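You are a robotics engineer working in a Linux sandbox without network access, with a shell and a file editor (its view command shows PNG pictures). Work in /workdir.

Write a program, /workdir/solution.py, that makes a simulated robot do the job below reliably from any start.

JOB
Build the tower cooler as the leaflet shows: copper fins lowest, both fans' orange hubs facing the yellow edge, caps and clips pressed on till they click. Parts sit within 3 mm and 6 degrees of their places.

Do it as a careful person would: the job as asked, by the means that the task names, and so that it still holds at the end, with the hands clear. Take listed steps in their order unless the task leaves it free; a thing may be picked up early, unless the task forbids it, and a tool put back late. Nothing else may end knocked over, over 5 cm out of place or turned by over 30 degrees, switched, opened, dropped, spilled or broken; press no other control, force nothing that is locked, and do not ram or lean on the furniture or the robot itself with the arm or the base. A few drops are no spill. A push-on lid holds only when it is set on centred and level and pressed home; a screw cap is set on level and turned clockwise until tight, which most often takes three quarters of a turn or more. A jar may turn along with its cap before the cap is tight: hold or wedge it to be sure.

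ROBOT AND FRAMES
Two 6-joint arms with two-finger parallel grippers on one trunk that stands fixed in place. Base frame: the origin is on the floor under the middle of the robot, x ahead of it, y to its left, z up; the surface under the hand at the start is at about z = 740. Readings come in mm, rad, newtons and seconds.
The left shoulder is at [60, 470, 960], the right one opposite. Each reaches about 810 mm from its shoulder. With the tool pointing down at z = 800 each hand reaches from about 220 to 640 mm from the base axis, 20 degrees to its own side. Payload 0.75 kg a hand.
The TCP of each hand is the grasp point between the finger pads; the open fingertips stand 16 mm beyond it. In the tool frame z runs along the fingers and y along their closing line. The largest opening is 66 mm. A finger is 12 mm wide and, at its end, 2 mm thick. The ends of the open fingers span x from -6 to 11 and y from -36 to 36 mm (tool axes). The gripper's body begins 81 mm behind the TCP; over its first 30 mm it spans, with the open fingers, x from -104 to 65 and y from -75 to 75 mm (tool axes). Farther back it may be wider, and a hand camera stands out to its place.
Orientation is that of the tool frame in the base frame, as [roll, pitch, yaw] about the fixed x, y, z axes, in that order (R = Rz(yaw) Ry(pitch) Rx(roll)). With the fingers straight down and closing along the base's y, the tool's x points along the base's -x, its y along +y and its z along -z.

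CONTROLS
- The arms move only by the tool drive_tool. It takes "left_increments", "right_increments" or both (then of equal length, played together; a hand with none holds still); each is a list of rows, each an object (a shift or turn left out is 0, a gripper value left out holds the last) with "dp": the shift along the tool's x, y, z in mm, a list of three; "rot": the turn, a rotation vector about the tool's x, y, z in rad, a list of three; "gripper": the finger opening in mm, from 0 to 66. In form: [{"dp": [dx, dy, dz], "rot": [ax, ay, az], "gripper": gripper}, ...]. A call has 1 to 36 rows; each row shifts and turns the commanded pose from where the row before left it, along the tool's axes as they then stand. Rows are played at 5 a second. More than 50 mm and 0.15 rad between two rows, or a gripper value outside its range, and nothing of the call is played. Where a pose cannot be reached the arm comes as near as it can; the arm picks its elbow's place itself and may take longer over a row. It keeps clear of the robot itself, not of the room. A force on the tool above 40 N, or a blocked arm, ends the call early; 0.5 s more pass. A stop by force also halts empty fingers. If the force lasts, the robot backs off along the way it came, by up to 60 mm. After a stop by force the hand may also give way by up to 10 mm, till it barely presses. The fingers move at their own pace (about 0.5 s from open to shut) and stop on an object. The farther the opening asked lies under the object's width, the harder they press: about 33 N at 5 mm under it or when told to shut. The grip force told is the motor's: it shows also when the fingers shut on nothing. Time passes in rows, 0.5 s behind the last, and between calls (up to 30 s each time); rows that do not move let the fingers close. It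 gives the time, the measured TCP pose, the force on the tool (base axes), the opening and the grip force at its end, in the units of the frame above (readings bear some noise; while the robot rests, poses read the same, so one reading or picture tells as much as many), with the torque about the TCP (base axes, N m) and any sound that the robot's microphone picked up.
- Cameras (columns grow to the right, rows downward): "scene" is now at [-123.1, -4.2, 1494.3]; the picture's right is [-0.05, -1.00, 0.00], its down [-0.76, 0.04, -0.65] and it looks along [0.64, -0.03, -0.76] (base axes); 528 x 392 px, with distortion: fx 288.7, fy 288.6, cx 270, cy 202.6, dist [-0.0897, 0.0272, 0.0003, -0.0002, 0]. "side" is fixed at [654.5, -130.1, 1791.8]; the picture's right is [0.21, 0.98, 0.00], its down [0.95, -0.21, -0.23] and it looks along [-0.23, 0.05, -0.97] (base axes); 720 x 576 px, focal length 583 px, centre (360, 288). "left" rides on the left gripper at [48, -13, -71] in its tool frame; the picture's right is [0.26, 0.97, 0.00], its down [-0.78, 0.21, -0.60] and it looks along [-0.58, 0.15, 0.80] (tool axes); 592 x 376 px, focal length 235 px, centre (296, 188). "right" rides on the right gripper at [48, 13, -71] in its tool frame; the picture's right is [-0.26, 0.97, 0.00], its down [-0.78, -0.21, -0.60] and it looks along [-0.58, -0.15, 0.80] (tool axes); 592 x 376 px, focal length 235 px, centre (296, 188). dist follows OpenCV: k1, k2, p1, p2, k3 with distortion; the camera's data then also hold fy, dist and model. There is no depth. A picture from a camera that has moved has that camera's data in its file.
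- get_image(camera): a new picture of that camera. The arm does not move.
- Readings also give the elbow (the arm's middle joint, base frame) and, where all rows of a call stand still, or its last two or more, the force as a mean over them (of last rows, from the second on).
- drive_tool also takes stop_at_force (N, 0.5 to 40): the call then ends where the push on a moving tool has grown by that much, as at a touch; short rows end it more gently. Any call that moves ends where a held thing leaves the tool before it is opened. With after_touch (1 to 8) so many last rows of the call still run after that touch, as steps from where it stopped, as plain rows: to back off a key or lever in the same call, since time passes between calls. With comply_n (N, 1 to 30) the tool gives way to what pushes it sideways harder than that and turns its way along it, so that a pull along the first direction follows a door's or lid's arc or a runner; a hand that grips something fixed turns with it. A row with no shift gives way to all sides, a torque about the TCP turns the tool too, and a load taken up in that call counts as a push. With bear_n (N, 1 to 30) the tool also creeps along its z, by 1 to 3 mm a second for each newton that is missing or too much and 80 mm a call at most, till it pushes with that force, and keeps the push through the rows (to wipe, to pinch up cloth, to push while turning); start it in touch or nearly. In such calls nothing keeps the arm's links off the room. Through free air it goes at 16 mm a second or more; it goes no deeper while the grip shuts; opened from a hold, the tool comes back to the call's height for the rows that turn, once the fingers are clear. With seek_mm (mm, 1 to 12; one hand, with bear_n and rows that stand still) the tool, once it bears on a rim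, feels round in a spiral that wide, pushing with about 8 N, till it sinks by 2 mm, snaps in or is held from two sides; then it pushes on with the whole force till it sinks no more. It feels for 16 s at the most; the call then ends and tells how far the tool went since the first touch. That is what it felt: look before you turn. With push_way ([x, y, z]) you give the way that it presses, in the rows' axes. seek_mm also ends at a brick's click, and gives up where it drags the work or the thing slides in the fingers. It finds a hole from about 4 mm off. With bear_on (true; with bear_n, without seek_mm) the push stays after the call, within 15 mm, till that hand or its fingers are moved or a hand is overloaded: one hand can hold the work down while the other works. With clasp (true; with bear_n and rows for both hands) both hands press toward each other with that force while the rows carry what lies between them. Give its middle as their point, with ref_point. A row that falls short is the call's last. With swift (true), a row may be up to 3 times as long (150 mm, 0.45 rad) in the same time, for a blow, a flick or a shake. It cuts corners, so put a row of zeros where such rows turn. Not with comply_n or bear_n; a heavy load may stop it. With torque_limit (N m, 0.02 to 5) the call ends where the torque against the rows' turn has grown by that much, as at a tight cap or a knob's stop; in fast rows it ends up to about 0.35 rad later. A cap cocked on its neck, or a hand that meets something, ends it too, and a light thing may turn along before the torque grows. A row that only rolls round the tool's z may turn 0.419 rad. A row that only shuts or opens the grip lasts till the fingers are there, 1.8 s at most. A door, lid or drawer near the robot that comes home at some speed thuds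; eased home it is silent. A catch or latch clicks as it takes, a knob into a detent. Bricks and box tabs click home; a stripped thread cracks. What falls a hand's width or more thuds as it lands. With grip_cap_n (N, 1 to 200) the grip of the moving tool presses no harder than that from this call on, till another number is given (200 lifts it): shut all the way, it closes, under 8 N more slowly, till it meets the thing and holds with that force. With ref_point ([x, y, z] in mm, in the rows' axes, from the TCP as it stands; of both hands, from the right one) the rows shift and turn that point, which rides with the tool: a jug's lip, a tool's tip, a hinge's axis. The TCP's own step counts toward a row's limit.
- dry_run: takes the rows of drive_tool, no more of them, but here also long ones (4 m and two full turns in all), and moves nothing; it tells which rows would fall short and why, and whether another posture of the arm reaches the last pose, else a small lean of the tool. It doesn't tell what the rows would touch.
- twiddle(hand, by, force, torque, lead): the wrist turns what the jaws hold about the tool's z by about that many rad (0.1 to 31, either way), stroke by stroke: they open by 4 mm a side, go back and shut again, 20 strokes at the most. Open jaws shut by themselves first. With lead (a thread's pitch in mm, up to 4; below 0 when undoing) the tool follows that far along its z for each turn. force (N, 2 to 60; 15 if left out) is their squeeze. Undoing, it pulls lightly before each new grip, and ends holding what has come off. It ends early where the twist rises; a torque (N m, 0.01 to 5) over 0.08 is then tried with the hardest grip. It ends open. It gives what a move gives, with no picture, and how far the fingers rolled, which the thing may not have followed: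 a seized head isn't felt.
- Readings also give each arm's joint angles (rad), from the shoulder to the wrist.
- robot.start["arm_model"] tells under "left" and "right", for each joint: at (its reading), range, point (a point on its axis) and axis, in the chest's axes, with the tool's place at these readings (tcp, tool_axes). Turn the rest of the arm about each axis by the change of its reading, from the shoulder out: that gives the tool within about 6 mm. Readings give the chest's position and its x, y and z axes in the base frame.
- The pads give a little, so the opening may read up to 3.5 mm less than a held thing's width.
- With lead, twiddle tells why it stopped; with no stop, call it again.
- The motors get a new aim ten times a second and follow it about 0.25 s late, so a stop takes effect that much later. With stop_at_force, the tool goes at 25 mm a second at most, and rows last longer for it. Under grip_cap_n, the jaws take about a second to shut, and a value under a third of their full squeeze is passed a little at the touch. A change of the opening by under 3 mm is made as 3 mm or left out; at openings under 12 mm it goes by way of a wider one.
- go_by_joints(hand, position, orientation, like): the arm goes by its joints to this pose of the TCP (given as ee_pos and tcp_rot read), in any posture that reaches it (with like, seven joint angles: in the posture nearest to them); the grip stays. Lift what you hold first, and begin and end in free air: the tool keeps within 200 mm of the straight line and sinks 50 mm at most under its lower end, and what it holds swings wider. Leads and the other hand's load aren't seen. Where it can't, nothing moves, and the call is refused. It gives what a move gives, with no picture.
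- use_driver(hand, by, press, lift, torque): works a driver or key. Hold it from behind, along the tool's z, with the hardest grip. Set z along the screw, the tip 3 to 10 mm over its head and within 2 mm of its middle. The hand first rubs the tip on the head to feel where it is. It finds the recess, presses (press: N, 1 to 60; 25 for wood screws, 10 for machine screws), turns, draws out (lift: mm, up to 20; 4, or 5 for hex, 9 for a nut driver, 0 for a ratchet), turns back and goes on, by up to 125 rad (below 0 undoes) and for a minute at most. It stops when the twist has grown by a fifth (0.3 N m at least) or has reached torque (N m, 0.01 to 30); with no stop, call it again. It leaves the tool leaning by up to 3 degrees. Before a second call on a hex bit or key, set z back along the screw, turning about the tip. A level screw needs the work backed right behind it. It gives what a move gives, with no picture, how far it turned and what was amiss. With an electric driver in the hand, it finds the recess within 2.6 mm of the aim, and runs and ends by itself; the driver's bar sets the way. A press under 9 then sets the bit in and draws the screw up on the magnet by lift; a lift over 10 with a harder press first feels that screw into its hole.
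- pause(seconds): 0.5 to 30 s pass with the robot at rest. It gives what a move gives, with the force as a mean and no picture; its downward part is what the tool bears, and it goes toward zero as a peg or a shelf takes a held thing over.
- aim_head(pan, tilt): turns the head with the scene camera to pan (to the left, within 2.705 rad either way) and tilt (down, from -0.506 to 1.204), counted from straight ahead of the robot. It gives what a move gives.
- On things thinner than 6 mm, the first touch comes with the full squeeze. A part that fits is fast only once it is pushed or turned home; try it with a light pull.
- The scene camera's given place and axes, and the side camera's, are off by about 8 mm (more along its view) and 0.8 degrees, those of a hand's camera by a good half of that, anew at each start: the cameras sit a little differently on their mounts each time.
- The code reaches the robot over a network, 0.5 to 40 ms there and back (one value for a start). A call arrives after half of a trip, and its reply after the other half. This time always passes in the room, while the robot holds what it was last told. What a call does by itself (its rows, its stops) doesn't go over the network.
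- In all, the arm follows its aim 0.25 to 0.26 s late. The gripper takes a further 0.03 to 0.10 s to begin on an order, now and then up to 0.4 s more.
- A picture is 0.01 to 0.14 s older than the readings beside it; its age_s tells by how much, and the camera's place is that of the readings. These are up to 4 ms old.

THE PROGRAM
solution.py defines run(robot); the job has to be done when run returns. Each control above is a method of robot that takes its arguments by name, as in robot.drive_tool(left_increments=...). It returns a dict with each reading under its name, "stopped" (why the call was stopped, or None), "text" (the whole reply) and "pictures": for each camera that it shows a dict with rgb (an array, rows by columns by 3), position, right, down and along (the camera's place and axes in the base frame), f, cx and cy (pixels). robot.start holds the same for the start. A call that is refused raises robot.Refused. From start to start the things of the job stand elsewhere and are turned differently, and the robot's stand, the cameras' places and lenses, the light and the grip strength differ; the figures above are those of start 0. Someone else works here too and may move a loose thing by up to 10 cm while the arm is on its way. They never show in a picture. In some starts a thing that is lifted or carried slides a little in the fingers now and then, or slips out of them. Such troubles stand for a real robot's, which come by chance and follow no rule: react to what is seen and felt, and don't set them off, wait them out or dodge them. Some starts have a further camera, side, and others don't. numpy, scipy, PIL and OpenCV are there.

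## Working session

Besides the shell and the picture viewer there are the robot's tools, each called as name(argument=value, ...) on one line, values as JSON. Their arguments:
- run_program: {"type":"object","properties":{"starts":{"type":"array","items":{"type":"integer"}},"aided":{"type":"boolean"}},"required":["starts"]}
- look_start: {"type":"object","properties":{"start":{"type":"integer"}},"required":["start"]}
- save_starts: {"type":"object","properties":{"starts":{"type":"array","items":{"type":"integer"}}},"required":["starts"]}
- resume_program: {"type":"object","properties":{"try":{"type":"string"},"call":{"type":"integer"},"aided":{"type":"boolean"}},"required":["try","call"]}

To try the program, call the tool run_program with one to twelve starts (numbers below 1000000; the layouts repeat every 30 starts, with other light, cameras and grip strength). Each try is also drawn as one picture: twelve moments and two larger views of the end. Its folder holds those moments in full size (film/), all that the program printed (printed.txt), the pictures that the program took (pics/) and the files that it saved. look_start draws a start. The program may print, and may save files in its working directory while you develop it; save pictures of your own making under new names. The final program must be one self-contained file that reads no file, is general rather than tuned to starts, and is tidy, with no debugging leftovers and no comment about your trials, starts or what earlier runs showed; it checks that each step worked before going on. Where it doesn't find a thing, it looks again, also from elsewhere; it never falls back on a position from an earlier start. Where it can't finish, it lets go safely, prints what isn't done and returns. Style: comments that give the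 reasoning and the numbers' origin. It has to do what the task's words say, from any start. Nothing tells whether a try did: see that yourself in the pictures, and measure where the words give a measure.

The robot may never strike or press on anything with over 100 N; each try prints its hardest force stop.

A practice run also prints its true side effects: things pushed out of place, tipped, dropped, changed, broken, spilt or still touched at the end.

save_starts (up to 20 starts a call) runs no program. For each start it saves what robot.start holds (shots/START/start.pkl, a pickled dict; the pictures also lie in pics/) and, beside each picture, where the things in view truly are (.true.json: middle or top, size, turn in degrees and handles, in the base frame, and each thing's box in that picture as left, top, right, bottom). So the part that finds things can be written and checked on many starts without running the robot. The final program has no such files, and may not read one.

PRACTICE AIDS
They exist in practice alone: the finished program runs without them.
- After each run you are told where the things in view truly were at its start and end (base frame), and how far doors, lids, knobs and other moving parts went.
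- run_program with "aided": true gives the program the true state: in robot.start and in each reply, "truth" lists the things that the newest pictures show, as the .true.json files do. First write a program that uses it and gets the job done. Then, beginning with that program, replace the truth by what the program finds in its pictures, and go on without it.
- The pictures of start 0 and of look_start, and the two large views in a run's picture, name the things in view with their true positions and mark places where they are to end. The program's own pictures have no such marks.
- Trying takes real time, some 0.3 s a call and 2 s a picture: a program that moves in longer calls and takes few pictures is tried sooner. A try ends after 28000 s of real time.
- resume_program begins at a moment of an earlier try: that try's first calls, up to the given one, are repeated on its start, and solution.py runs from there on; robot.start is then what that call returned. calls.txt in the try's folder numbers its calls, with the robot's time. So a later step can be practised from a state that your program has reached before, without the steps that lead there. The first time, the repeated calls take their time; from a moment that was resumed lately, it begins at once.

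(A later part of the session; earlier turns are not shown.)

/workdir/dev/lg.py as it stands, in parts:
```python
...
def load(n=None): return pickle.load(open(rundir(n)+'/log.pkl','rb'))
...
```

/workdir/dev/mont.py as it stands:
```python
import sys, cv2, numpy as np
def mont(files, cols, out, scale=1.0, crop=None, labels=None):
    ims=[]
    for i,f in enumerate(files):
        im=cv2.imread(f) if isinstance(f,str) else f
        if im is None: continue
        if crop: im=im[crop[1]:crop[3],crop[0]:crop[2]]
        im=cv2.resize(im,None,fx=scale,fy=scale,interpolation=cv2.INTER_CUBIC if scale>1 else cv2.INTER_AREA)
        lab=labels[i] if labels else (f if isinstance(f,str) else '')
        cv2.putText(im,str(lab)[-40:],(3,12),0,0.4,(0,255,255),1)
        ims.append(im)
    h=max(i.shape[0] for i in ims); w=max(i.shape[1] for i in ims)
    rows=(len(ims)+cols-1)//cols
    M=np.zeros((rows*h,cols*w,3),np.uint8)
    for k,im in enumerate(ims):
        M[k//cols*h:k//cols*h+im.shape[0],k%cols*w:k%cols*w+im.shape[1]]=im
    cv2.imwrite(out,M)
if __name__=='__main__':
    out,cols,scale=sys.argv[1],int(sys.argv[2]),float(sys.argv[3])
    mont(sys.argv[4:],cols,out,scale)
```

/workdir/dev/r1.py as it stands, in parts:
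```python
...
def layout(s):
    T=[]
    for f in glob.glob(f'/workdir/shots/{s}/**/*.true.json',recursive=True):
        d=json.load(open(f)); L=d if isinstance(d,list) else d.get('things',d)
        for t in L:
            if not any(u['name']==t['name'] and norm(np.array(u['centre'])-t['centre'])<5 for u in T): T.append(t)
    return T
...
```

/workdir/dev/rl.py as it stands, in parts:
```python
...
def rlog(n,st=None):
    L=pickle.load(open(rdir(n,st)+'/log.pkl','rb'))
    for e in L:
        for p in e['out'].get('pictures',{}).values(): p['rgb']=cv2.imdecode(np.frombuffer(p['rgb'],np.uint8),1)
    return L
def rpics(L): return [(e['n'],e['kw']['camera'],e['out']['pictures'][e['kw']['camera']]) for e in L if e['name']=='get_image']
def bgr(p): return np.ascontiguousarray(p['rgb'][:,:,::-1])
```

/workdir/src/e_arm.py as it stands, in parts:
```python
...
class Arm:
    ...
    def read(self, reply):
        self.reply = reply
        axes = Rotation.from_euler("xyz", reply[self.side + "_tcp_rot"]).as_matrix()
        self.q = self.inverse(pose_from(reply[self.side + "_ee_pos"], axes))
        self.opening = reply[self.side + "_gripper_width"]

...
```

```bash
cd /workdir && cat src/d_picture.py src/e_arm.py
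```

```text
# ======================================================================================
# Pictures: a shape's pose is found by laying its edges on the picture's edges.
# ======================================================================================
class Fit:
    """A pose, how well the picture pins it down (information matrix, in its own axes), the
    share of its visible edges that were found, and how much edge was visible."""

    def __init__(self, pose, info, share, seen):
        self.pose, self.info, self.share, self.seen = pose, info, share, seen


class Picture:
    """A hand camera's picture.  Poses go in and out in the frame in which `camera` is given."""

    def __init__(self, data, camera):
        self.rgb = np.asarray(data["rgb"])
        self.focal = float(data["f"])
        self.centre = np.array([data["cx"], data["cy"]], float) - 0.5
        self.size = np.array(self.rgb.shape[1::-1])
        self.camera = camera
        self.image = cv2.GaussianBlur(self.rgb.astype(np.float32), (0, 0), 0.6)
        self.blind = np.zeros(self.rgb.shape[:2], np.uint8)
        self.slopes = [cv2.Sobel(self.image, -1, *d) / 8 for d in ((1, 0), (0, 1))]
        # Most of a picture is plain, so the median slope measures the grain.
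        self.faint = max(4.0, 3.5 * float(np.median(norm(self.slopes[0][::3, ::3], axis=2))))
        self.edge_maps = None
        self.arm = self.q = None    # who took it, and at which joint readings

    @property
    def eye(self):
        return self.camera[:3, 3]

    def project(self, points):
        X = (np.asarray(points, float) - self.eye) @ self.camera[:3, :3]
        return X[..., :2] / np.maximum(X[..., 2:], 1.0) * self.focal + self.centre

    def on_plane(self, pixels, z):
        """Where the rays through these pixels meet the level z."""
        p = (np.asarray(pixels, float) - self.centre) / self.focal
        rays = np.concatenate([p, np.ones_like(p[..., :1])], -1) @ self.camera[:3, :3].T
        return self.eye + rays * (z - self.eye[2]) / np.minimum(rays[..., 2:], -1e-3)

    def at(self, layer, pixels):
        p = np.clip(np.rint(pixels), 0, self.size - 1).astype(int)
        return layer[p[..., 1], p[..., 0]]

    def shows(self, pixels):
        return ((pixels > 2) & (pixels < self.size - 3)).all(-1) & (self.at(self.blind, pixels) == 0)

    def outline(self, shape, pose, grow=0):
        """A mask of where a shape appears."""
        mask = np.zeros_like(self.blind)
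        for _, _, corners in shape.solids:
            X = carry(pose, corners)
            X = X[(X - self.eye) @ self.camera[:3, 2] > 2]
            if len(X) > 2:
                hull = cv2.convexHull(np.rint(np.clip(self.project(X), -2e4, 2e4)).astype(np.int32))
                cv2.fillConvexPoly(mask, hull, 1)
        return cv2.dilate(mask, np.ones((2 * grow + 1,) * 2, np.uint8))

    def edges_of(self, shape, pose, screens=(), whole=False):
        """The shape's edge points that face the camera and aren't behind a screen (shape, pose);
        unless whole, only those in the clear part of the picture."""
        e = shape.seen_from(carry(inv(pose), self.eye))
        if not whole:
            e = e[self.shows(self.project(carry(pose, e[:, :3])))]
        for other, other_pose in screens:
            back = inv(other_pose)
            e = e[~other.hides(carry(back, self.eye), carry(back @ pose, e[:, :3]), 0.6)]
        return e

    def linearise(self, e, pose):
        """Pixels, normals, and the pixels' motion along the normals per motion of the pose."""
        T = inv(self.camera) @ pose
        X = carry(T, e[:, :3])
        X[:, 2] = np.maximum(X[:, 2], 1.0)
        pixels = self.project(carry(pose, e[:, :3]))
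        along = unit(self.project(carry(pose, e[:, :3] + 0.1 * e[:, 3:6])) - pixels)
        normals = np.c_[along[:, 1], -along[:, 0]]
        g = self.focal / X[:, 2:] * np.c_[normals, -(normals * X[:, :2]).sum(1) / X[:, 2]] @ T[:3, :3]
        return pixels, normals, np.c_[g, np.cross(e[:, :3], g)]

    def edges_near(self, pixels, normals, reach):
        """Offsets and merits of the three strongest colour steps along each normal."""
        s = np.arange(-reach - 1, reach + 1.01, 0.5)
        line = pixels[:, None] + normals[:, None] * s[:, None]
        beside = np.c_[-normals[:, 1], normals[:, 0]][:, None]
        profile = sum(cv2.remap(self.image, (line + a * beside).astype(np.float32), None, cv2.INTER_LINEAR,
                                borderMode=cv2.BORDER_REPLICATE) for a in (-1.2, 0, 1.2)) / 3
        slope = norm(profile[:, 2:] - profile[:, :-2], axis=2)
        a, b, c = slope[:, :-2], slope[:, 1:-1], slope[:, 2:]
        peaks = np.where((b > a) & (b >= c), b, 0)
        places = s[2:-2] + np.clip(0.25 * (a - c) / np.minimum(a - 2 * b + c, -1e-6), -0.25, 0.25)
        best = np.argsort(-peaks, 1)[:, :3]
        peaks = np.take_along_axis(peaks, best, 1)
        merit = peaks ** 3 / (peaks ** 3 + self.faint ** 3) * np.sqrt(peaks / (peaks[:, :1] + 1e-6))
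        return np.take_along_axis(places, best, 1), merit

    def fit(self, shape, pose, spread, reaches=(4, 2.5, 1.5), screens=(), expected=None):
        """Refine a pose.  `spread` is how far it may lie from `expected` (six deviations or an
        information matrix).  Each edge point is drawn to the steps near it, ever more choosily."""
        prior = np.diag(np.asarray(spread, float) ** -2) if np.ndim(spread) == 1 else spread
        expected = pose if expected is None else expected
        for reach in reaches:
            e = self.edges_of(shape, pose, screens)
            if len(e) < 8:
                return Fit(pose, np.zeros((6, 6)), 0.0, 0.0)
            pixels, normals, J = self.linearise(e, pose)
            places, merit = self.edges_near(pixels, normals, reach)
            x, x0 = np.zeros(6), offset(expected, pose)
            for width in np.geomspace(0.6 * reach, 0.3 * reach, 6):
                pull = merit * np.exp(-0.5 * ((places - (J @ x)[:, None]) / width) ** 2)
                total = pull.sum(1)
                # Neighbouring points err alike, so each counts as if it were off by twice the width.
                weight = e[:, 13] * total / (total + 0.2) / (2 * width) ** 2
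                info = J.T @ (J * weight[:, None])
                x = np.linalg.solve(info + prior, J.T @ (weight * (pull * places).sum(1) / (total + 1e-9)) - prior @ x0)
            pose = pose @ step(x)
        found = (merit * np.exp(-0.5 * ((places - (J @ x)[:, None]) / 0.8) ** 2)).max(1)
        return Fit(pose, info, float(found @ e[:, 13] / e[:, 13].sum()), float(e[:, 13].sum()))

    def maps(self):
        """For eight directions: how clearly an edge with that normal passes near each pixel."""
        if self.edge_maps is None:
            gx, gy = self.slopes
            xx, xy, yy = (gx * gx).sum(2), (gx * gy).sum(2), (gy * gy).sum(2)
            self.edge_maps = []
            for a in np.arange(8) * np.pi / 8:
                energy = np.cos(a) ** 2 * xx + np.sin(2 * a) * xy + np.sin(a) ** 2 * yy
                clear = energy / (energy + (1.3 * self.faint) ** 2) * (energy / (xx + yy + 1e-3)) ** 3
                clear = cv2.dilate(clear.astype(np.float32), np.ones((2, 2), np.uint8), anchor=(0, 0))
                self.edge_maps.append(cv2.GaussianBlur(clear, (0, 0), 0.9))
            self.edge_maps = np.array(self.edge_maps)
        return self.edge_maps

    def search(self, shape, poses, reach, screens=(), keep=3):
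        """Slide each of the poses level, up to `reach` either way; the best few, best first."""
        maps, found = self.maps(), []
        for pose in poses:
            e = self.edges_of(shape, pose, screens, whole=True)
            if len(e) < 8:
                continue
            e = e[::len(e) // 140 + 1]
            _, normals, _ = self.linearise(e, pose)
            way = np.rint(np.arctan2(normals[:, 1], normals[:, 0]) * 8 / np.pi).astype(int) % 8
            pitch = 1.6 * norm(pose[:3, 3] - self.eye) / self.focal
            ticks = np.arange(-int(reach / pitch), int(reach / pitch) + 1) * pitch
            slides = np.stack(np.meshgrid(ticks, ticks, [0.0]), -1).reshape(-1, 3)
            pixels = self.project(carry(pose, e[:, :3]) + slides[:, None])
            p = np.clip(np.rint(pixels - 0.5), 0, self.size - 1).astype(int)
            # A point out of sight neither proves nor disproves the pose.
            scores = np.where(self.shows(pixels), maps[way, p[..., 1], p[..., 0]], 0.25) @ e[:, 13] / e[:, 13].sum()
            for _ in range(2):
                i = scores.argmax()
                found.append((scores[i], shift(*slides[i]) @ pose))
                scores[norm(slides - slides[i], axis=1) < 2.5 * pitch] = -1
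        found.sort(key=lambda item: -item[0])
        return [pose for _, pose in found[:keep]]

    def find(self, shape, poses, reach, spread, screens=(), keep=3):
        """Search, refine the best few, and take the one that shows most edge."""
        fits = [self.fit(shape, pose, spread, screens=screens) for pose in self.search(shape, poses, reach, screens, keep)]
        return max(fits, key=lambda f: f.share * f.seen ** 0.3, default=Fit(poses[0], np.zeros((6, 6)), 0.0, 0.0))


def camera_mount(data, opening, nominal):
    """The camera's true pose in the tool frame, from where the dark fingers appear.  The mount
    is off by about 4.5 mm and 0.45 degrees, which is much for a grasp."""
    picture, fingers = Picture(data, nominal), finger_shape(opening)

    def outline_at(pose):
        eye = carry(inv(pose), picture.eye)
        e = picture.edges_of(fingers, pose)
        sides = [((eye - e[:, :3]) * e[:, k:k + 3]).sum(1) > 0 for k in (6, 9)]
        return e[sides[0] != sides[1]]

    pose = np.eye(4)
    bright = cv2.GaussianBlur(np.log(picture.image.sum(2) + 30), (0, 0), 1.5)
    for reach, pitch in ((15, 1.5), (3, 0.6)):
        e = outline_at(pose)
        _, normals, J = picture.linearise(e, pose)
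        outward = 2 * pitch * normals * np.sign((J[:, :3] * (e[:, 6:9] + e[:, 9:12])).sum(1))[:, None]
        ticks = np.arange(-reach, reach + 0.01, pitch)
        slides = np.stack(np.meshgrid(ticks, ticks, ticks), -1).reshape(-1, 3)
        pixels = picture.project(carry(pose, e[:, :3]) + slides[:, None])
        contrast = np.clip(picture.at(bright, pixels + outward) - picture.at(bright, pixels - outward), -0.5, 0.7)
        pose = shift(*slides[contrast.mean(1).argmax()]) @ pose
    rim = Shape()
    rim.edges = outline_at(pose)
    fit = picture.fit(rim, pose, (5, 5, 5, 0.006, 0.006, 0.006), expected=np.eye(4))
    return inv(fit.pose) @ nominal, fit.share


# ======================================================================================
# The arms.  Link sizes and joint ranges are those of robot.start["arm_model"].
# ======================================================================================
TABLE = 740.0
CRUISE = TABLE + 140    # hands and loads travel above this: the finished tower is 126 high
UPPER_ARM, FOREARM, HAND, ELBOW_BEND = 305.85, 300.0, 199.75, 0.19596
REACH = 598.0           # of the wrist's centre, a little short of the stretched arm
JOINT_AXES = (2, 1, 1, 2, 1, 2)
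JOINT_RANGES = np.array([[-2.9, -1.7, 0.1, -2.9, 0.15, -2.9], [2.9, 1.15, 3.0, 2.9, 2.1, 2.9]])
# A joint stands still until its aim is this far ahead of it (measured by coming to the same
# pose from both sides).
PLAY = np.array([3.5, 11.5, 6.0, 2.5, 1.0, 4.5]) * 1e-3


class Trouble(Exception):
    """Something did not go as planned; the step is begun again from what can be seen."""


def pose_from(position, axes):
    T = shift(*position)
    T[:3, :3] = Rotation.from_matrix(axes).as_matrix()
    return T


def camera_pose(data):
    return pose_from(data["position"], np.c_[data["right"], data["down"], data["along"]])


def pointing_down(yaw, pitch=0.0):
    """The tool's axes when its camera looks toward `yaw` and its tips swing that way by `pitch`."""
    return turn(z=yaw) @ turn(y=np.pi - pitch)


def sag(q):
    """How far the joints hang from their aims under the arm's own weight (measured)."""
    return np.array([0, 6 + 15 * np.sin(q[1] + ELBOW_BEND) + 6 * np.sin(q[1] + q[2]), 8.5, 0, -2, 0]) * 1e-3


def eased(n):
    """n shares of a way, with a soft start and stop."""
    t = np.arange(1, n + 1) / n
    return t * t * (3 - 2 * t)


class Arm:
    """Poses are true ones: `errors` (six joint zeros, a shift of the shoulder and a misfit of the
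    hand, all learnt from pictures) stand between them and the joint readings q."""

    def __init__(self, robot, side):
        self.robot, self.side = robot, side
        self.shoulder = np.array([60.0, 470.0 if side == "left" else -470.0, 960.0])
        self.errors = np.zeros(15)
        self.load = None        # the part in the fingers
        self.grasp = None       # that part's pose in the tool frame
        self.read(robot.pause(seconds=0.5))
        self.aim = self.q - sag(self.q)
        data = robot.get_image(camera=side)["pictures"][side]
        self.told_mount = inv(self.chain(self.q)[-1]) @ camera_pose(data)
        self.mount, self.mount_share = camera_mount(data, self.opening, self.told_mount)

    def read(self, reply):
        self.reply = reply
        axes = Rotation.from_euler("xyz", reply[self.side + "_tcp_rot"]).as_matrix()
        self.q = self.inverse(pose_from(reply[self.side + "_ee_pos"], axes))
        self.opening = reply[self.side + "_gripper_width"]

    # ---- kinematics
    def chain(self, q):
        """The frames of the six joints and of the tool."""
        waist = shift(*self.shoulder) @ turn(z=q[0])
        shoulder = waist @ turn(y=q[1] + ELBOW_BEND)
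        elbow = shoulder @ shift(z=UPPER_ARM) @ turn(y=q[2] - ELBOW_BEND)
        forearm = elbow @ turn(z=q[3])
        wrist = forearm @ shift(z=FOREARM) @ turn(y=q[4])
        hand = wrist @ turn(z=q[5])
        return waist, shoulder, elbow, forearm, wrist, hand, hand @ shift(z=HAND)

    def inverse(self, T):
        w = T[:3, 3] - HAND * T[:3, 2] - self.shoulder
        d, waist, rise = norm(w), np.arctan2(w[1], w[0]), np.arctan2(np.hypot(w[0], w[1]), w[2])
        upper = rise - np.arccos(np.clip((UPPER_ARM ** 2 + d * d - FOREARM ** 2) / (2 * UPPER_ARM * d), -1, 1))
        fore = rise + np.arccos(np.clip((FOREARM ** 2 + d * d - UPPER_ARM ** 2) / (2 * FOREARM * d), -1, 1))
        M = (turn(z=waist) @ turn(y=fore))[:3, :3].T @ T[:3, :3]
        return np.array([waist, upper - ELBOW_BEND, fore - upper + ELBOW_BEND, np.arctan2(M[1, 2], M[0, 2]),
                         np.arccos(np.clip(M[2, 2], -1, 1)), np.arctan2(M[2, 1], -M[2, 0])])

    def pose_at(self, q):
        return shift(*self.errors[6:9]) @ self.chain(q + self.errors[:6])[-1] @ step(self.errors[9:])

    @property
    def pose(self):
        return self.pose_at(self.q)

    def joints_for(self, T):
        return self.inverse(shift(*-self.errors[6:9]) @ T @ inv(step(self.errors[9:]))) - self.errors[:6]

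    def stretch(self, T):
        """How far the wrist's centre is from the shoulder at this pose."""
        return norm(T[:3, 3] - HAND * T[:3, 2] - self.shoulder - self.errors[6:9])

    def reaches(self, T, spare=0.0):
        """`spare` is kept in hand for corrections: mm of reach, and a hundredth as many rad."""
        if self.stretch(T) > REACH - spare:
            return False
        q = self.joints_for(T)
        return bool((q > JOINT_RANGES[0] + spare / 100).all() and (q < JOINT_RANGES[1] - spare / 100).all())

    def drawn_in(self, T):
        """The pose moved level toward the shoulder as far as is needed to reach it."""
        w = T[:3, 3] - HAND * T[:3, 2] - self.shoulder - self.errors[6:9]
        excess = norm(w[:2]) - np.sqrt(max((REACH - 3) ** 2 - w[2] ** 2, 1.0))
        return shift(*-unit(w[:2]) * max(excess, 0.0)) @ T

    # ---- motion
    def drive(self, aims, grip=None, **options):
        """Send joint aims as rows.  A call that ends early leaves the aim unknown."""
        T, rows = self.chain(self.aim)[-1], []
        for q in aims:
            goal, excess = self.chain(q)[-1], np.inf
            while excess > 1:
                d = offset(T, goal)
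                excess = max(norm(d[:3]) / 48, norm(d[3:]) / 0.145, 1)
                d = np.r_[(d[:3] / excess).round(1), (d[3:] / excess).round(3)]     # so that rounding cannot add up
                rows.append({"dp": d[:3].tolist(), "rot": d[3:].tolist()})
                T = T @ step(d)
        if grip is not None:
            rows[0]["gripper"] = float(grip)
        self.aim = self.inverse(T)
        for i in range(0, len(rows), 36):
            self.read(self.robot.drive_tool(**{self.side + "_increments": rows[i:i + 36]}, **options))
            if self.reply["stopped"]:
                self.aim = self.q - sag(self.q)
                raise Trouble("%s arm stopped: %s" % (self.side, self.reply["stopped"]))

    def follow(self, path, grip=None, free=True):
        """Go through these joint readings.  A joint that has to move is aimed ahead by its play;
        one that hasn't is aimed at the middle of its play, where friction holds it still."""
        lead, aims = np.zeros(6), []
        for before, q in zip([self.q] + path, path):
            lead = np.clip(lead + (q - before) / 1e-3, -1, 1)
            aims.append(q - sag(q) + np.rint(lead * 0.7) * PLAY)
        self.drive(aims + [aims[-1]] * (len(aims) > 2), grip)
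        if free:
            # What is left over in free air shows that the robot's aim isn't quite where we take it to be.
            self.aim = self.aim + 0.7 * np.clip(self.q - path[-1], -0.03, 0.03) * (np.abs(lead) > 0.7)

    def paced(self, corners, pace):
        """Rows along a chain of joint readings, at most `pace` mm and pace / 320 rad each."""
        corners = np.array(corners)
        poses = [self.chain(q)[-1] for q in corners]
        steps = [max(norm(d[:3]), 320 * norm(d[3:]), 1e-6) for d in map(offset, poses, poses[1:])]
        way = np.r_[0, np.cumsum(steps)]
        n = int(np.ceil(way[-1] / pace))
        speed = np.minimum(1, np.minimum(np.arange(n + 2) + 1, n + 2 - np.arange(n + 2)) / 3) if n > 1 else np.ones(1)
        speed = np.insert(speed, len(speed) // 2, np.ones(max(0, int(np.ceil(way[-1] / pace - speed.sum())))))
        marks = np.cumsum(speed) / speed.sum() * way[-1]
        return list(np.array([np.interp(marks, way, column) for column in corners.T]).T)

    def straight(self, A, B):
        """Joint readings along the straight way from A to B."""
        d = offset(A, B)
        n = int(max(norm(d[:3]) / 8, norm(d[3:]) / 0.05)) + 1
        return [self.joints_for(self.drawn_in(A @ step(d * k / n))) if k < n else self.joints_for(B) for k in range(1, n + 1)]

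    def move(self, *poses, pace=25.0, grip=None, free=True):
        """Go in straight lines through these poses."""
        if not self.reaches(poses[-1], -5):
            raise Trouble("the %s arm cannot reach a pose" % self.side)
        corners = [self.q]
        for A, B in zip((self.pose,) + poses, poses):
            corners += self.straight(A, B)
        if np.abs(np.diff(corners, axis=0)).max() > 0.5:
            raise Trouble("the %s wrist would have to flip" % self.side)
        self.follow(self.paced(corners, pace), grip, free)

    def settle(self, T, within=0.6, tries=4):
        """Correct the hand until its tips are this near to pose T (and turned as exactly)."""
        for _ in range(tries):
            d = offset(T, self.pose)
            if norm(d[:3]) < within and norm(d[3:]) < within / 70:
                break
            self.move(T, pace=8)

    def set_grip(self, opening):
        self.drive([self.aim] * 4, opening)

    def lowest(self, T):
        """The height of the lowest point of the hand or its load."""
        points = hand_points(self.opening)
        if self.load is not None:
            points = np.vstack([points] + [carry(self.grasp, corners) for _, _, corners in SHAPES[self.load.kind].solids])
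        return carry(T, points)[:, 2].min()

    def raised(self, T, floor=CRUISE):
        return self.drawn_in(shift(z=max(0.0, floor - self.lowest(T))) @ T)

    def travel(self, T, grip=None, floor=CRUISE):
        """Rise, swing over by the joints (which keeps the wrist inside its range), and come down."""
        if not self.reaches(T, -5):
            raise Trouble("the %s arm cannot reach a pose" % self.side)
        here = self.pose
        start, end = self.raised(here, floor), self.raised(T, floor)
        q0, q1 = self.joints_for(start), self.joints_for(end)
        over = [self.joints_for(self.raised(self.pose_at(q0 + (q1 - q0) * t), floor)) for t in np.linspace(0, 1, 13)[1:]]
        corners = [self.q] + self.straight(here, start) + over + self.straight(end, T)
        self.follow(self.paced(corners, 40.0 if self.load is None else 30.0), grip)

    def park(self):
        """Fold up beside the work, where the other arm never comes."""
        rest = shift(270, self.shoulder[1] * 1.1, 960) @ pointing_down(0.0)
        if norm(self.pose[:3, 3] - rest[:3, 3]) > 60:
            self.travel(rest)

    # ---- looking
    def look(self):
        data = self.robot.get_image(camera=self.side)["pictures"][self.side]
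        self.q = self.inverse(camera_pose(data) @ inv(self.told_mount))
        picture = Picture(data, self.pose @ self.mount)
        picture.blind = picture.outline(finger_shape(self.opening), self.pose, 3)
        picture.arm, picture.q = self, self.q
        return picture

    def viewpoint(self, target, distance, yaw=None, pitch=0.0, floor=CRUISE):
        """A pose that shows `target` in the clear band above the fingers, as nearly as wished."""
        outward = np.arctan2(*(np.asarray(target[:2]) - self.shoulder[:2])[::-1])
        ray = self.mount[:3, :3] @ unit([0.0, -0.46, 1.0])
        for more in np.arange(0, 60, 5) * DEG:
            for share in (1.0, 0.6, 0.3, 0.0):
                T = pointing_down(outward + share * wrap((outward if yaw is None else yaw) - outward), pitch + more)
                sight = T[:3, :3] @ ray
                T[:3, 3] = target - distance * sight - T[:3, :3] @ self.mount[:3, 3]
                T[:3, 3] += sight * max(0.0, floor - self.lowest(T)) / sight[2]
                if self.reaches(T, 3):
                    return T
        return None
```

```bash
cd /workdir && cat exp/logger.py exp/e6.py dev/rl.py dev/r1.py && sed -n 1,60p dev/c1.py
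```

```text
# ---------------- dev logger
import pickle, time, traceback
np.set_printoptions(precision=2, suppress=True, linewidth=200)
class Logged:
    def __init__(s, r): s.r = r; s.start = r.start; s.Refused = r.Refused; s.log = []; s.truth = r.start.get('truth'); s.n = 0
    def __getattr__(s, name):
        f = getattr(s.r, name)
        def call(**kw):
            out = f(**kw); s.n += 1
            e = dict(name=name, kw=kw, out={k: v for k, v in out.items() if k != 'pictures'}, n=s.n)
            if out.get('truth'): s.truth = out['truth']
            e['out']['pictures'] = {c: {**p, 'rgb': cv2.imencode('.png', np.asarray(p['rgb']))[1].tobytes()} for c, p in (out.get('pictures') or {}).items()}
            s.log.append(e); return out
        return call
    def save(s): pickle.dump(s.log, open('log.pkl', 'wb'))
def run(robot):
    r=Logged(robot)
    try:
        arms={s:Arm(r,s) for s in('left','right')}
        plan={'right':[(x,-110,None) for x in(300,420,540,670)]+[(x,-380,None) for x in(670,540,420,300)]+[(400,-270,1.7),(450,-80,1.7),(520,-380,-1.2)],
              'left':[(x,170,None) for x in(300,420,540,650)]+[(400,60,-1.8),(430,250,1.0)]}
        for side,other in(('right','left'),('left','right')):
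            arms[other].park(); a=arms[side]
            for x,y,yaw in plan[side]:
                T=a.viewpoint(np.array([x,y,TABLE]),370,(-0.2 if side=='left' else 0.2) if yaw is None else yaw)
                if T is None: print('none',x,y); continue
                a.travel(T,grip=0); a.look()
        a=arms['right']; arms['left'].park(); T=shift(350,-30,900)@pointing_down(1.0); a.travel(T); rng=np.random.default_rng(0); E=[]
        for i in range(4):
            T=shift(330+rng.normal(0,15),-35+rng.normal(0,15),900)@pointing_down(1.0); e=[]
            a.travel(shift(*rng.normal(0,20,2),30)@T)
            for h in (12,8,6,4.5,3,2,-5): U=shift(z=h)@T; a.move(U,pace=15); e.append(offset(U,a.pose)[:3])
            E.append(e)
        print(np.sqrt((np.array(E)**2).mean(0)).T.round(1))
    except Exception: traceback.print_exc()
    r.save()
import pickle,glob,sys,cv2,numpy as np
sys.path.insert(0,'/workdir/dev')
from mont import mont
def rdir(n,st=None):
    L=sorted(glob.glob('/workdir/runs/%03d_start%s'%(n,'*' if st is None else st))); return L[0]
def rlog(n,st=None):
    L=pickle.load(open(rdir(n,st)+'/log.pkl','rb'))
    for e in L:
        for p in e['out'].get('pictures',{}).values(): p['rgb']=cv2.imdecode(np.frombuffer(p['rgb'],np.uint8),1)
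    return L
def rpics(L): return [(e['n'],e['kw']['camera'],e['out']['pictures'][e['kw']['camera']]) for e in L if e['name']=='get_image']
def bgr(p): return np.ascontiguousarray(p['rgb'][:,:,::-1])
import json,glob,pickle
exec(open('/workdir/dev/c2.py').read().split("if __name__")[0])
NAME={'cooler core':'core','fan cradle':'cradle','copper fin pack':'copper','aluminium fin pack':'aluminium','top cover':'cover','cooler fan':'fan','pipe cap':'cap','fan clip':'clip'}
def layout(s):
    T=[]
    for f in glob.glob(f'/workdir/shots/{s}/**/*.true.json',recursive=True):
        d=json.load(open(f)); L=d if isinstance(d,list) else d.get('things',d)
        for t in L:
            if not any(u['name']==t['name'] and norm(np.array(u['centre'])-t['centre'])<5 for u in T): T.append(t)
    return T
def need(p,dirs,h,lim=590):
    # least pitch
    for th in range(0,61,5):
        for a in dirs:
            w=np.array(p)+215*np.array([np.sin(th*DEG)*np.cos(a),np.sin(th*DEG)*np.sin(a),np.cos(th*DEG)])
            if norm(w-SH[h])<lim: return th
    return 99
if __name__=='__main__':
  for s in range(30):
    o=[]
    for t in layout(s):
        k=NAME.get(t['name'])
        if not k: continue
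        y=t['yaw']*DEG; c=np.array(t['centre'],float); z=t['foot_top_z'][1]-5; ax=np.array([np.cos(y),np.sin(y),0]); p=np.r_[c[:2],z]
        if k=='clip': y+=np.pi/2; ax=np.array([np.cos(y),np.sin(y),0])
        D=[y,y+np.pi]
        if k in('cap','core'): D=np.arange(0,6.28,.1)
        th=min(need(p,D,h) for h in SH)
        if th:
            th2=min(need(p+e*ax*(40 if k=='clip' else 30),D,h) for h in SH for e in(-1,1)); th3=min(need(p,np.arange(0,6.28,.1),h) for h in SH)
            o.append(f'{k[:4]}:{th}'+(f'/{th2}/{th3}' if th>30 and k not in('cap','core') else ''))
    print(s,len([t for t in layout(s) if t['name'] in NAME]),' '.join(o))
import sys,pickle,time; sys.path.insert(0,'/workdir/dev')
from mont import mont
for f in ('a_geom','b_shape','c_parts','d_picture'): exec(open(f'/workdir/src/{f}.py').read())
np.set_printoptions(precision=2,suppress=True,linewidth=200)
NAME={'cooler core':'core','fan cradle':'cradle','copper fin pack':'copper','aluminium fin pack':'aluminium','top cover':'cover','cooler fan':'fan','pipe cap':'cap','fan clip':'clip'}
def camT(p):
    T=np.eye(4); T[:3,:3]=Rotation.from_matrix(np.c_[p['right'],p['down'],p['along']]).as_matrix(); T[:3,3]=p['position']; return T
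def toolT(r,h):
    T=np.eye(4); T[:3,:3]=Rotation.from_euler('xyz',r[h+'_tcp_rot']).as_matrix(); T[:3,3]=r[h+'_ee_pos']; return T
def tT(t): return shift(t['centre'][0],t['centre'][1],t['foot_top_z'][0])@turn(z=t['yaw']*DEG)
def draw(pic,sh,T,im=None,z=2,col=(0,255,0),screens=()):
    if im is None: im=cv2.resize(np.ascontiguousarray(pic.rgb[:,:,::-1]),None,fx=z,fy=z,interpolation=cv2.INTER_CUBIC)
    e=pic.edges_of(sh,T,screens)
    for u in pic.project(carry(T,e[:,:3])): cv2.circle(im,tuple(((u+.5)*z-.5).round().astype(int)),1,col,-1)
    return im
if __name__=='__main__':
  out=[]; ims=[]
  for st in (0,6,16,24):
    log=pickle.load(open(f'/workdir/runs/007_start{st}/log.pkl','rb')); mount={}
    for e in log:
        if e['kind']!='pic' or e['cam'] not in('left','right'): continue
        h=e['cam']; tool=toolT(e['last'],h)
        if e['tag']=='start':
            nom=inv(tool)@camT(e['pic']); mount[h],sh=camera_mount(e['pic'],e['last'][h+'_gripper_width'],nom); print(st,h,'mount',offset(nom,mount[h])*[1,1,1,57.3,57.3,57.3],round(sh,2)); continue
        pic=Picture(e['pic'],tool@mount[h]); pic.blind=pic.outline(finger_shape(66),tool,3)
        T=[t for t in e['truth'] if NAME.get(t['name']) in('core','cradle','copper','aluminium','cover','fan') and t['tilt']<2]
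        T=[t for t in T if pic.shows(pic.project(np.array(t['centre'],float)))]
        if not T: continue
        c=np.mean([t['centre'] for t in T],0); O=shift(*c); S=Shape()
        for t in T: S.add(SHAPES[NAME[t['name']]],inv(O)@tT(t))
        e0=shift(*pic.eye)
        poses=[e0@turn(z=a*DEG)@inv(e0)@shift(z=dz)@O for a in np.arange(-8,8.1,1.5) for dz in(-8,0,8)]
        fits=[pic.fit(S,p,(20,20,20,.06,.06,.06),reaches=(7,5,3,2,1.5)) for p in pic.search(S,poses,24,keep=4)]
        f=max(fits,key=lambda f:f.share)
        true_cam=O@inv(f.pose)@pic.camera
        # info about camera pose in its own frame
        out.append(dict(st=st,h=h,true_cam=true_cam,mount=mount[h],tool=tool,qr=e['last'][h+'_joint angles'],s=e['s'],q=e['q'],share=f.share,info=f.info,O=O,n=len(T),seen=f.seen))
        d=offset(tool,true_cam@inv(mount[h]))
        print(st,h,len(T),round(f.share,2),round(f.seen),d[:3],np.degrees(d[3:]))
        if len(out)%16==0: ims.append(draw(pic,S,f.pose))
  pickle.dump(out,open('/workdir/dev/cal.pkl','wb')); mont(ims,3,'/workdir/v/c1.png',0.5)
```

View /workdir/start0/pics/000_side.png

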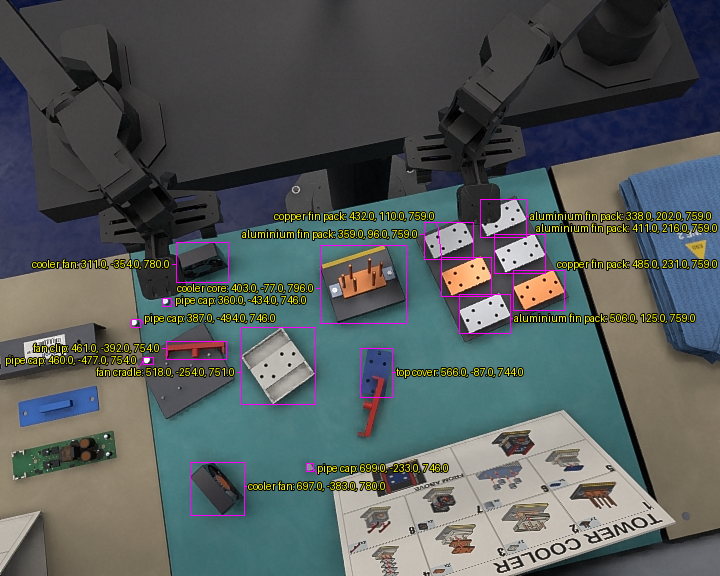

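```bash
cd /workdir && cat dev/mont.py && python -c "
import sys; sys.path.insert(0,'dev')
from rl import *
L=rlog(13,0); P=rpics(L)
mont([bgr(p) for n,c,p in P[2:]],3,'v/s0.png',1.0)
print(len(P))
"
```

```text
import sys, cv2, numpy as np
def mont(files, cols, out, scale=1.0, crop=None, labels=None):
    ims=[]
    for i,f in enumerate(files):
        im=cv2.imread(f) if isinstance(f,str) else f
        if im is None: continue
        if crop: im=im[crop[1]:crop[3],crop[0]:crop[2]]
        im=cv2.resize(im,None,fx=scale,fy=scale,interpolation=cv2.INTER_CUBIC if scale>1 else cv2.INTER_AREA)
        lab=labels[i] if labels else (f if isinstance(f,str) else '')
        cv2.putText(im,str(lab)[-40:],(3,12),0,0.4,(0,255,255),1)
        ims.append(im)
    h=max(i.shape[0] for i in ims); w=max(i.shape[1] for i in ims)
    rows=(len(ims)+cols-1)//cols
    M=np.zeros((rows*h,cols*w,3),np.uint8)
    for k,im in enumerate(ims):
        M[k//cols*h:k//cols*h+im.shape[0],k%cols*w:k%cols*w+im.shape[1]]=im
    cv2.imwrite(out,M)
if __name__=='__main__':
    out,cols,scale=sys.argv[1],int(sys.argv[2]),float(sys.argv[3])
    mont(sys.argv[4:],cols,out,scale)
19
```

View /workdir/v/s0.png

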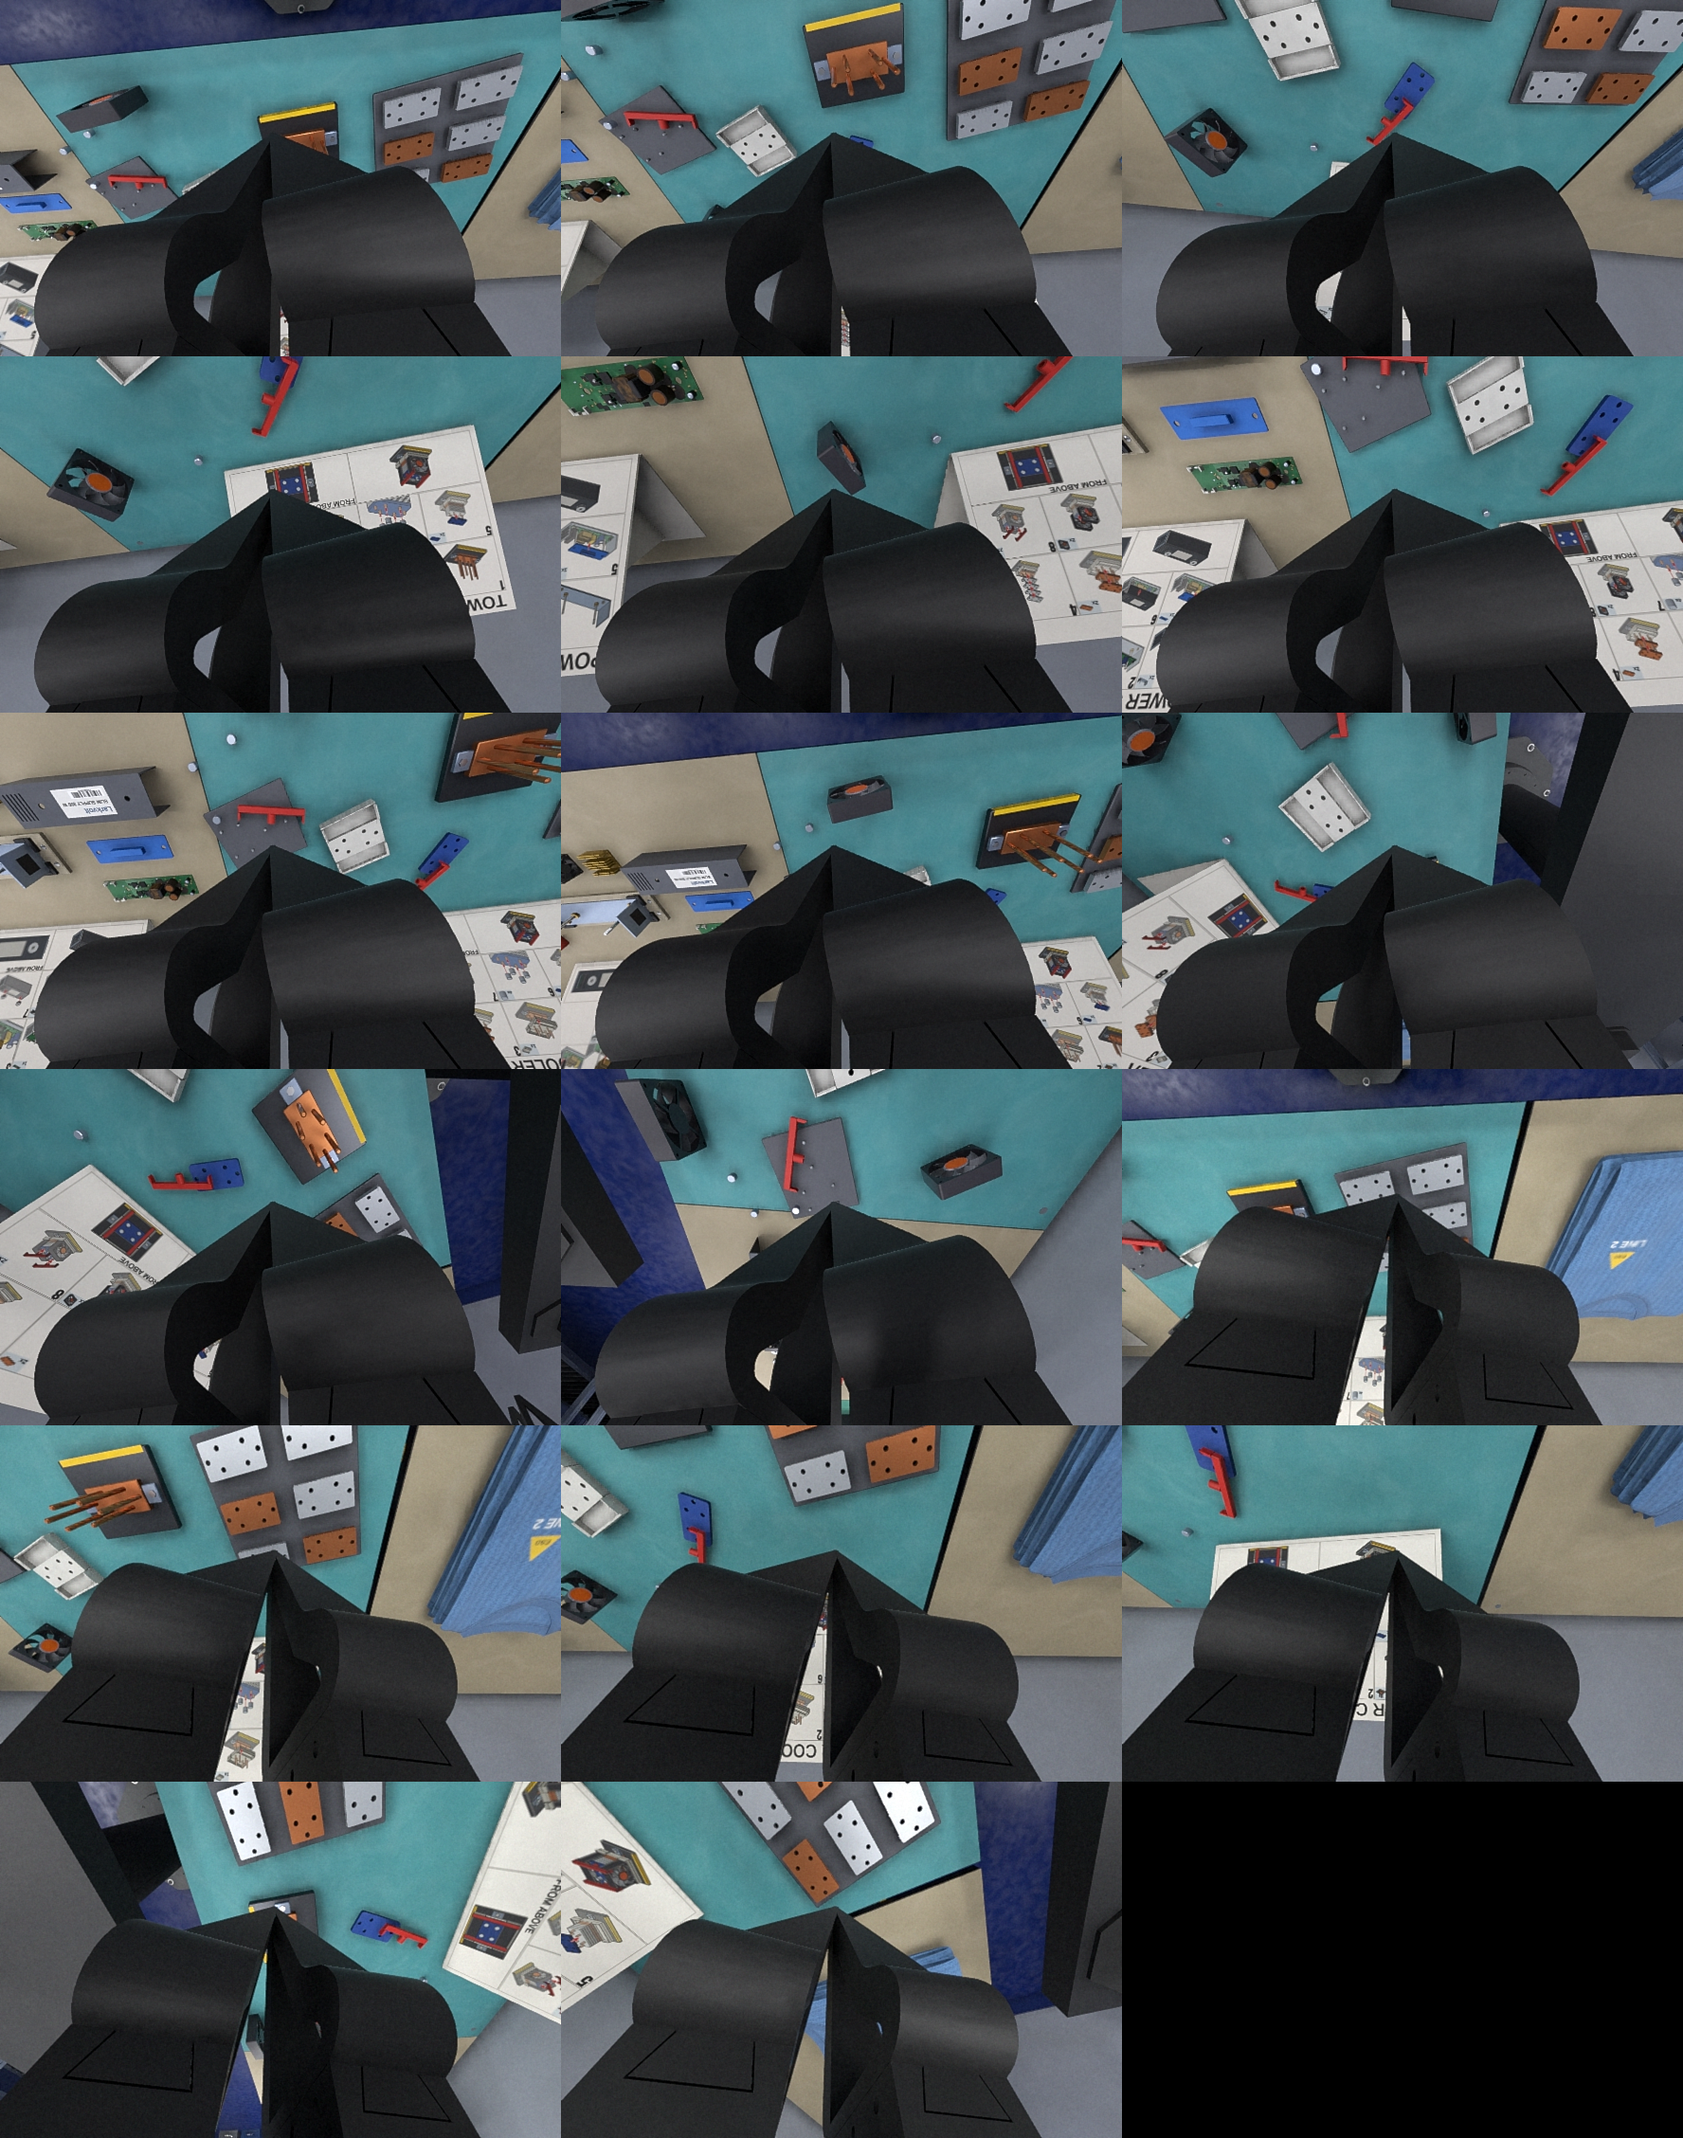

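```bash
cd /workdir && cat > dev/k1.py <<'EOF'
import sys,pickle; sys.path.insert(0,'/workdir/dev')
from rl import *
import json,glob
NAME={'cooler core':'core','fan cradle':'cradle','copper fin pack':'copper','aluminium fin pack':'aluminium','top cover':'cover','cooler fan':'fan','pipe cap':'cap','fan clip':'clip'}
for s in range(30):
    st=pickle.load(open(f'/workdir/shots/{s}/start.pkl','rb'))
    o=[]
    for c in('left','right'):
        rgb=cv2.GaussianBlur(np.asarray(st['pictures'][c]['rgb']),(0,0),1); h=cv2.cvtColor(rgb,cv2.COLOR_RGB2HSV).astype(int); H=h[...,0]*2;S=h[...,1];V=h[...,2]
        def m(k): return ' '.join('%3d'%x for x in (np.median(H[k]),np.median(S[k]),np.median(V[k]))) if k.sum()>20 else ' '*11
        o.append('|'.join([m((H>150)&(H<205)&(S>70)&(V>50)), m((H>20)&(H<70)&(S>15)&(S<110)&(V>90)&(V<215)), m(((H>345)|(H<10))&(S>130)&(V>70)), m((H>12)&(H<34)&(S>130)&(V>70)), m((H>40)&(H<65)&(S>150)&(V>100))]))
    print('%2d'%s,' || '.join(o))
EOF
python dev/k1.py
```

```text
 0 184 110 174| 42  51 177|  2 167 180| 22 153 151| 50 181 248 || 188 117 132| 40  44 150|  0 173 152| 20 168  87| 48 194 184
 1 186 113 205| 48  38 198|           | 22 147 185| 60 167 242 || 184 111 185| 44  47 195|  2 164 237| 22 151 157|           
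 2 186 108 141| 36  50 166|  2 172 158| 20 157 125| 46 171 182 || 188 112 136| 34  48 159|  0 162 152|           |           
 3 190 122 157| 46  33 157|           | 22 146 132|            || 190 121 127| 42  40 138|  0 169 138| 20 150 105| 48 157 137
 4 188 116 128| 38  46 149|  0 172 146| 20 154 125| 48 196 150 || 186 119 131| 46  42 153|  2 175 145| 20 164 103| 50 199 161
 5 184 112 140| 42  50 166|           | 22 158 120| 48 185 221 || 190 118 141| 38  41 163|  0 168 179| 20 161 101| 48 188 217
 6 184 111 126| 42  52 146|           | 22 157 111| 48 176 180 || 184 112 140| 40  51 157|  2 165 137| 20 162 153|           
 7 176 105 148| 46  59 166|  4 181 188| 24 161 131| 52 184 184 || 174 101 138| 40  66 164|  4 146 129| 22 168 124| 48 191 203
 8 184 109 150| 42  52 176|  2 171 140| 22 156 145| 48 197 168 || 186 117 153| 46  40 167|  0 156 198| 22 157 116| 50 185 191
 9 186 120 155| 50  36 164|  2 168 135| 22 148 126| 50 197 165 || 186 123 140| 52  35 144|  2 169 140| 22 163 108|           
10 186 117 140| 42  44 153|  0 178 173| 22 155 121| 50 204 169 || 186 115 152| 44  41 164|  0 170 188| 22 152 142| 50 186 180
11 186 108 164| 40  49 177|  2 169 140| 22 154 144| 48 197 187 || 186 114 175| 44  41 176|  0 168 185| 20 159 126| 50 189 207
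12 182 111 150| 48  48 157|  2 165 161| 22 154 126| 50 191 177 || 184 114 141| 48  43 171|  2 174 154| 22 198 156| 50 201 182
13 182 110 128| 48  50 153|  2 173 153| 22 158 128| 48 194 163 || 186 111 142| 38  51 156|  2 162 169| 20 160 106| 48 203 169
14 184 110 146| 38  52 175|  2 173 180| 22 156 140| 48 199 168 || 188 115 148| 42  39 160|  0 162 165| 20 156 107| 48 191 172
15 182 103 118| 38  30 154|  2 181 131| 20 165 104| 46 184 159 || 184 110 134| 40  54 152|  2 171 150| 20 169  99|           
16 190 126 137| 52  31 140|           | 22 147 109| 50 176 171 || 188 112 152| 34  52 163|  0 172 183| 18 168 165|           
17 184 113 151| 44  46 162|           | 22 153 124| 50 194 164 || 186 114 138| 40  47 149|  0 163 168| 20 163 103| 48 201 163
18 186 120 133| 48  39 149|           | 22 153 103| 50 180 163 || 186 116 152| 46  43 164|  0 163 160| 22 155 114| 50 179 189
19 184 108 135| 34  44 170|  2 140 120| 20 162 133| 46 185 195 || 184 116 118| 42  51 131|  2 167 148| 22 172  86| 48 203 159
20 190 127 134| 50  32 133|  0 156 114| 22 145 113| 50 182 174 || 188 115 151| 40  42 177|  0 165 193| 22 150 131| 48 171 209
21 186 111 176| 42  47 196|  2 173 111| 22 152 140| 50 197 202 || 182 105 147| 36  29 185|  2 164 187| 22 158 132| 46 199 176
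22 184 109 158| 38  49 164|           | 20 155 144| 48 182 204 || 186 110 153| 34  52 159|  0 172 166| 20 184 204|           
23 184 111 134| 42  52 142|  2 174 152| 22 154 126|            || 184 111 116| 38  50 145|  2 181 131| 22 159 104| 48 185 159
24 188 120 137| 40  43 144|356 136 110| 22 151 138| 48 158 212 || 190 117 120| 36  44 132|  0 163 142| 20 155 100| 48 190 168
25 174  98 128| 36  51 167|  2 183 135| 22 169 127|            || 178  99 143| 36  64 164|  2 175 160| 22 165 131| 46 198 170
26 186 111 167| 44  42 174|           | 22 152 144| 52 173 242 || 186 111 183| 44  42 191|  0 150 218| 22 151 138| 54 177 200
27 190 131 167| 64  21 159|           | 22 138 153| 52 181 207 || 190 126 160| 56  26 156|358 151 176| 22 141 126|           
28 188 121 137| 48  37 142|           | 22 149 121|            || 184 110 142| 42  51 162|  2 173 147| 20 160 125|           
29 188 120 141| 50  39 148|           | 22 150 116| 50 188 185 || 186 113 128| 42  47 148|  0 166 160| 20 167  94|           
```

```bash
cd /workdir && python - <<'EOF'
exec(open('/workdir/dev/r1.py').read().split("if __name__")[0])
import collections
for s in range(30):
    T=layout(s)
    print(s,' '.join('%s(%d,%d,%.0f|%.0f,%s)'%(NAME[t['name']],*t['centre'],t['tilt'],'%.0f-%.0f'%tuple(np.array(t['foot_top_z'])-740)) for t in T if NAME.get(t['name']) in('clip',) or (NAME.get(t['name']) in('cap','fan','cover','cradle','core') and (t['tilt']>1 or t['foot_top_z'][0]>741))))
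print([t for t in layout(0) if t['name']=='fan clip'])
print(collections.Counter(t['name'] for s in range(30) for t in layout(s)))
EOF
```

```text
Traceback (most recent call last):
  File "<stdin>", line 1, in <module>
  File "<string>", line 2
    exec(open('/workdir/dev/c2.py').read().split("
                                                 ^
SyntaxError: unterminated string literal (detected at line 2)
```

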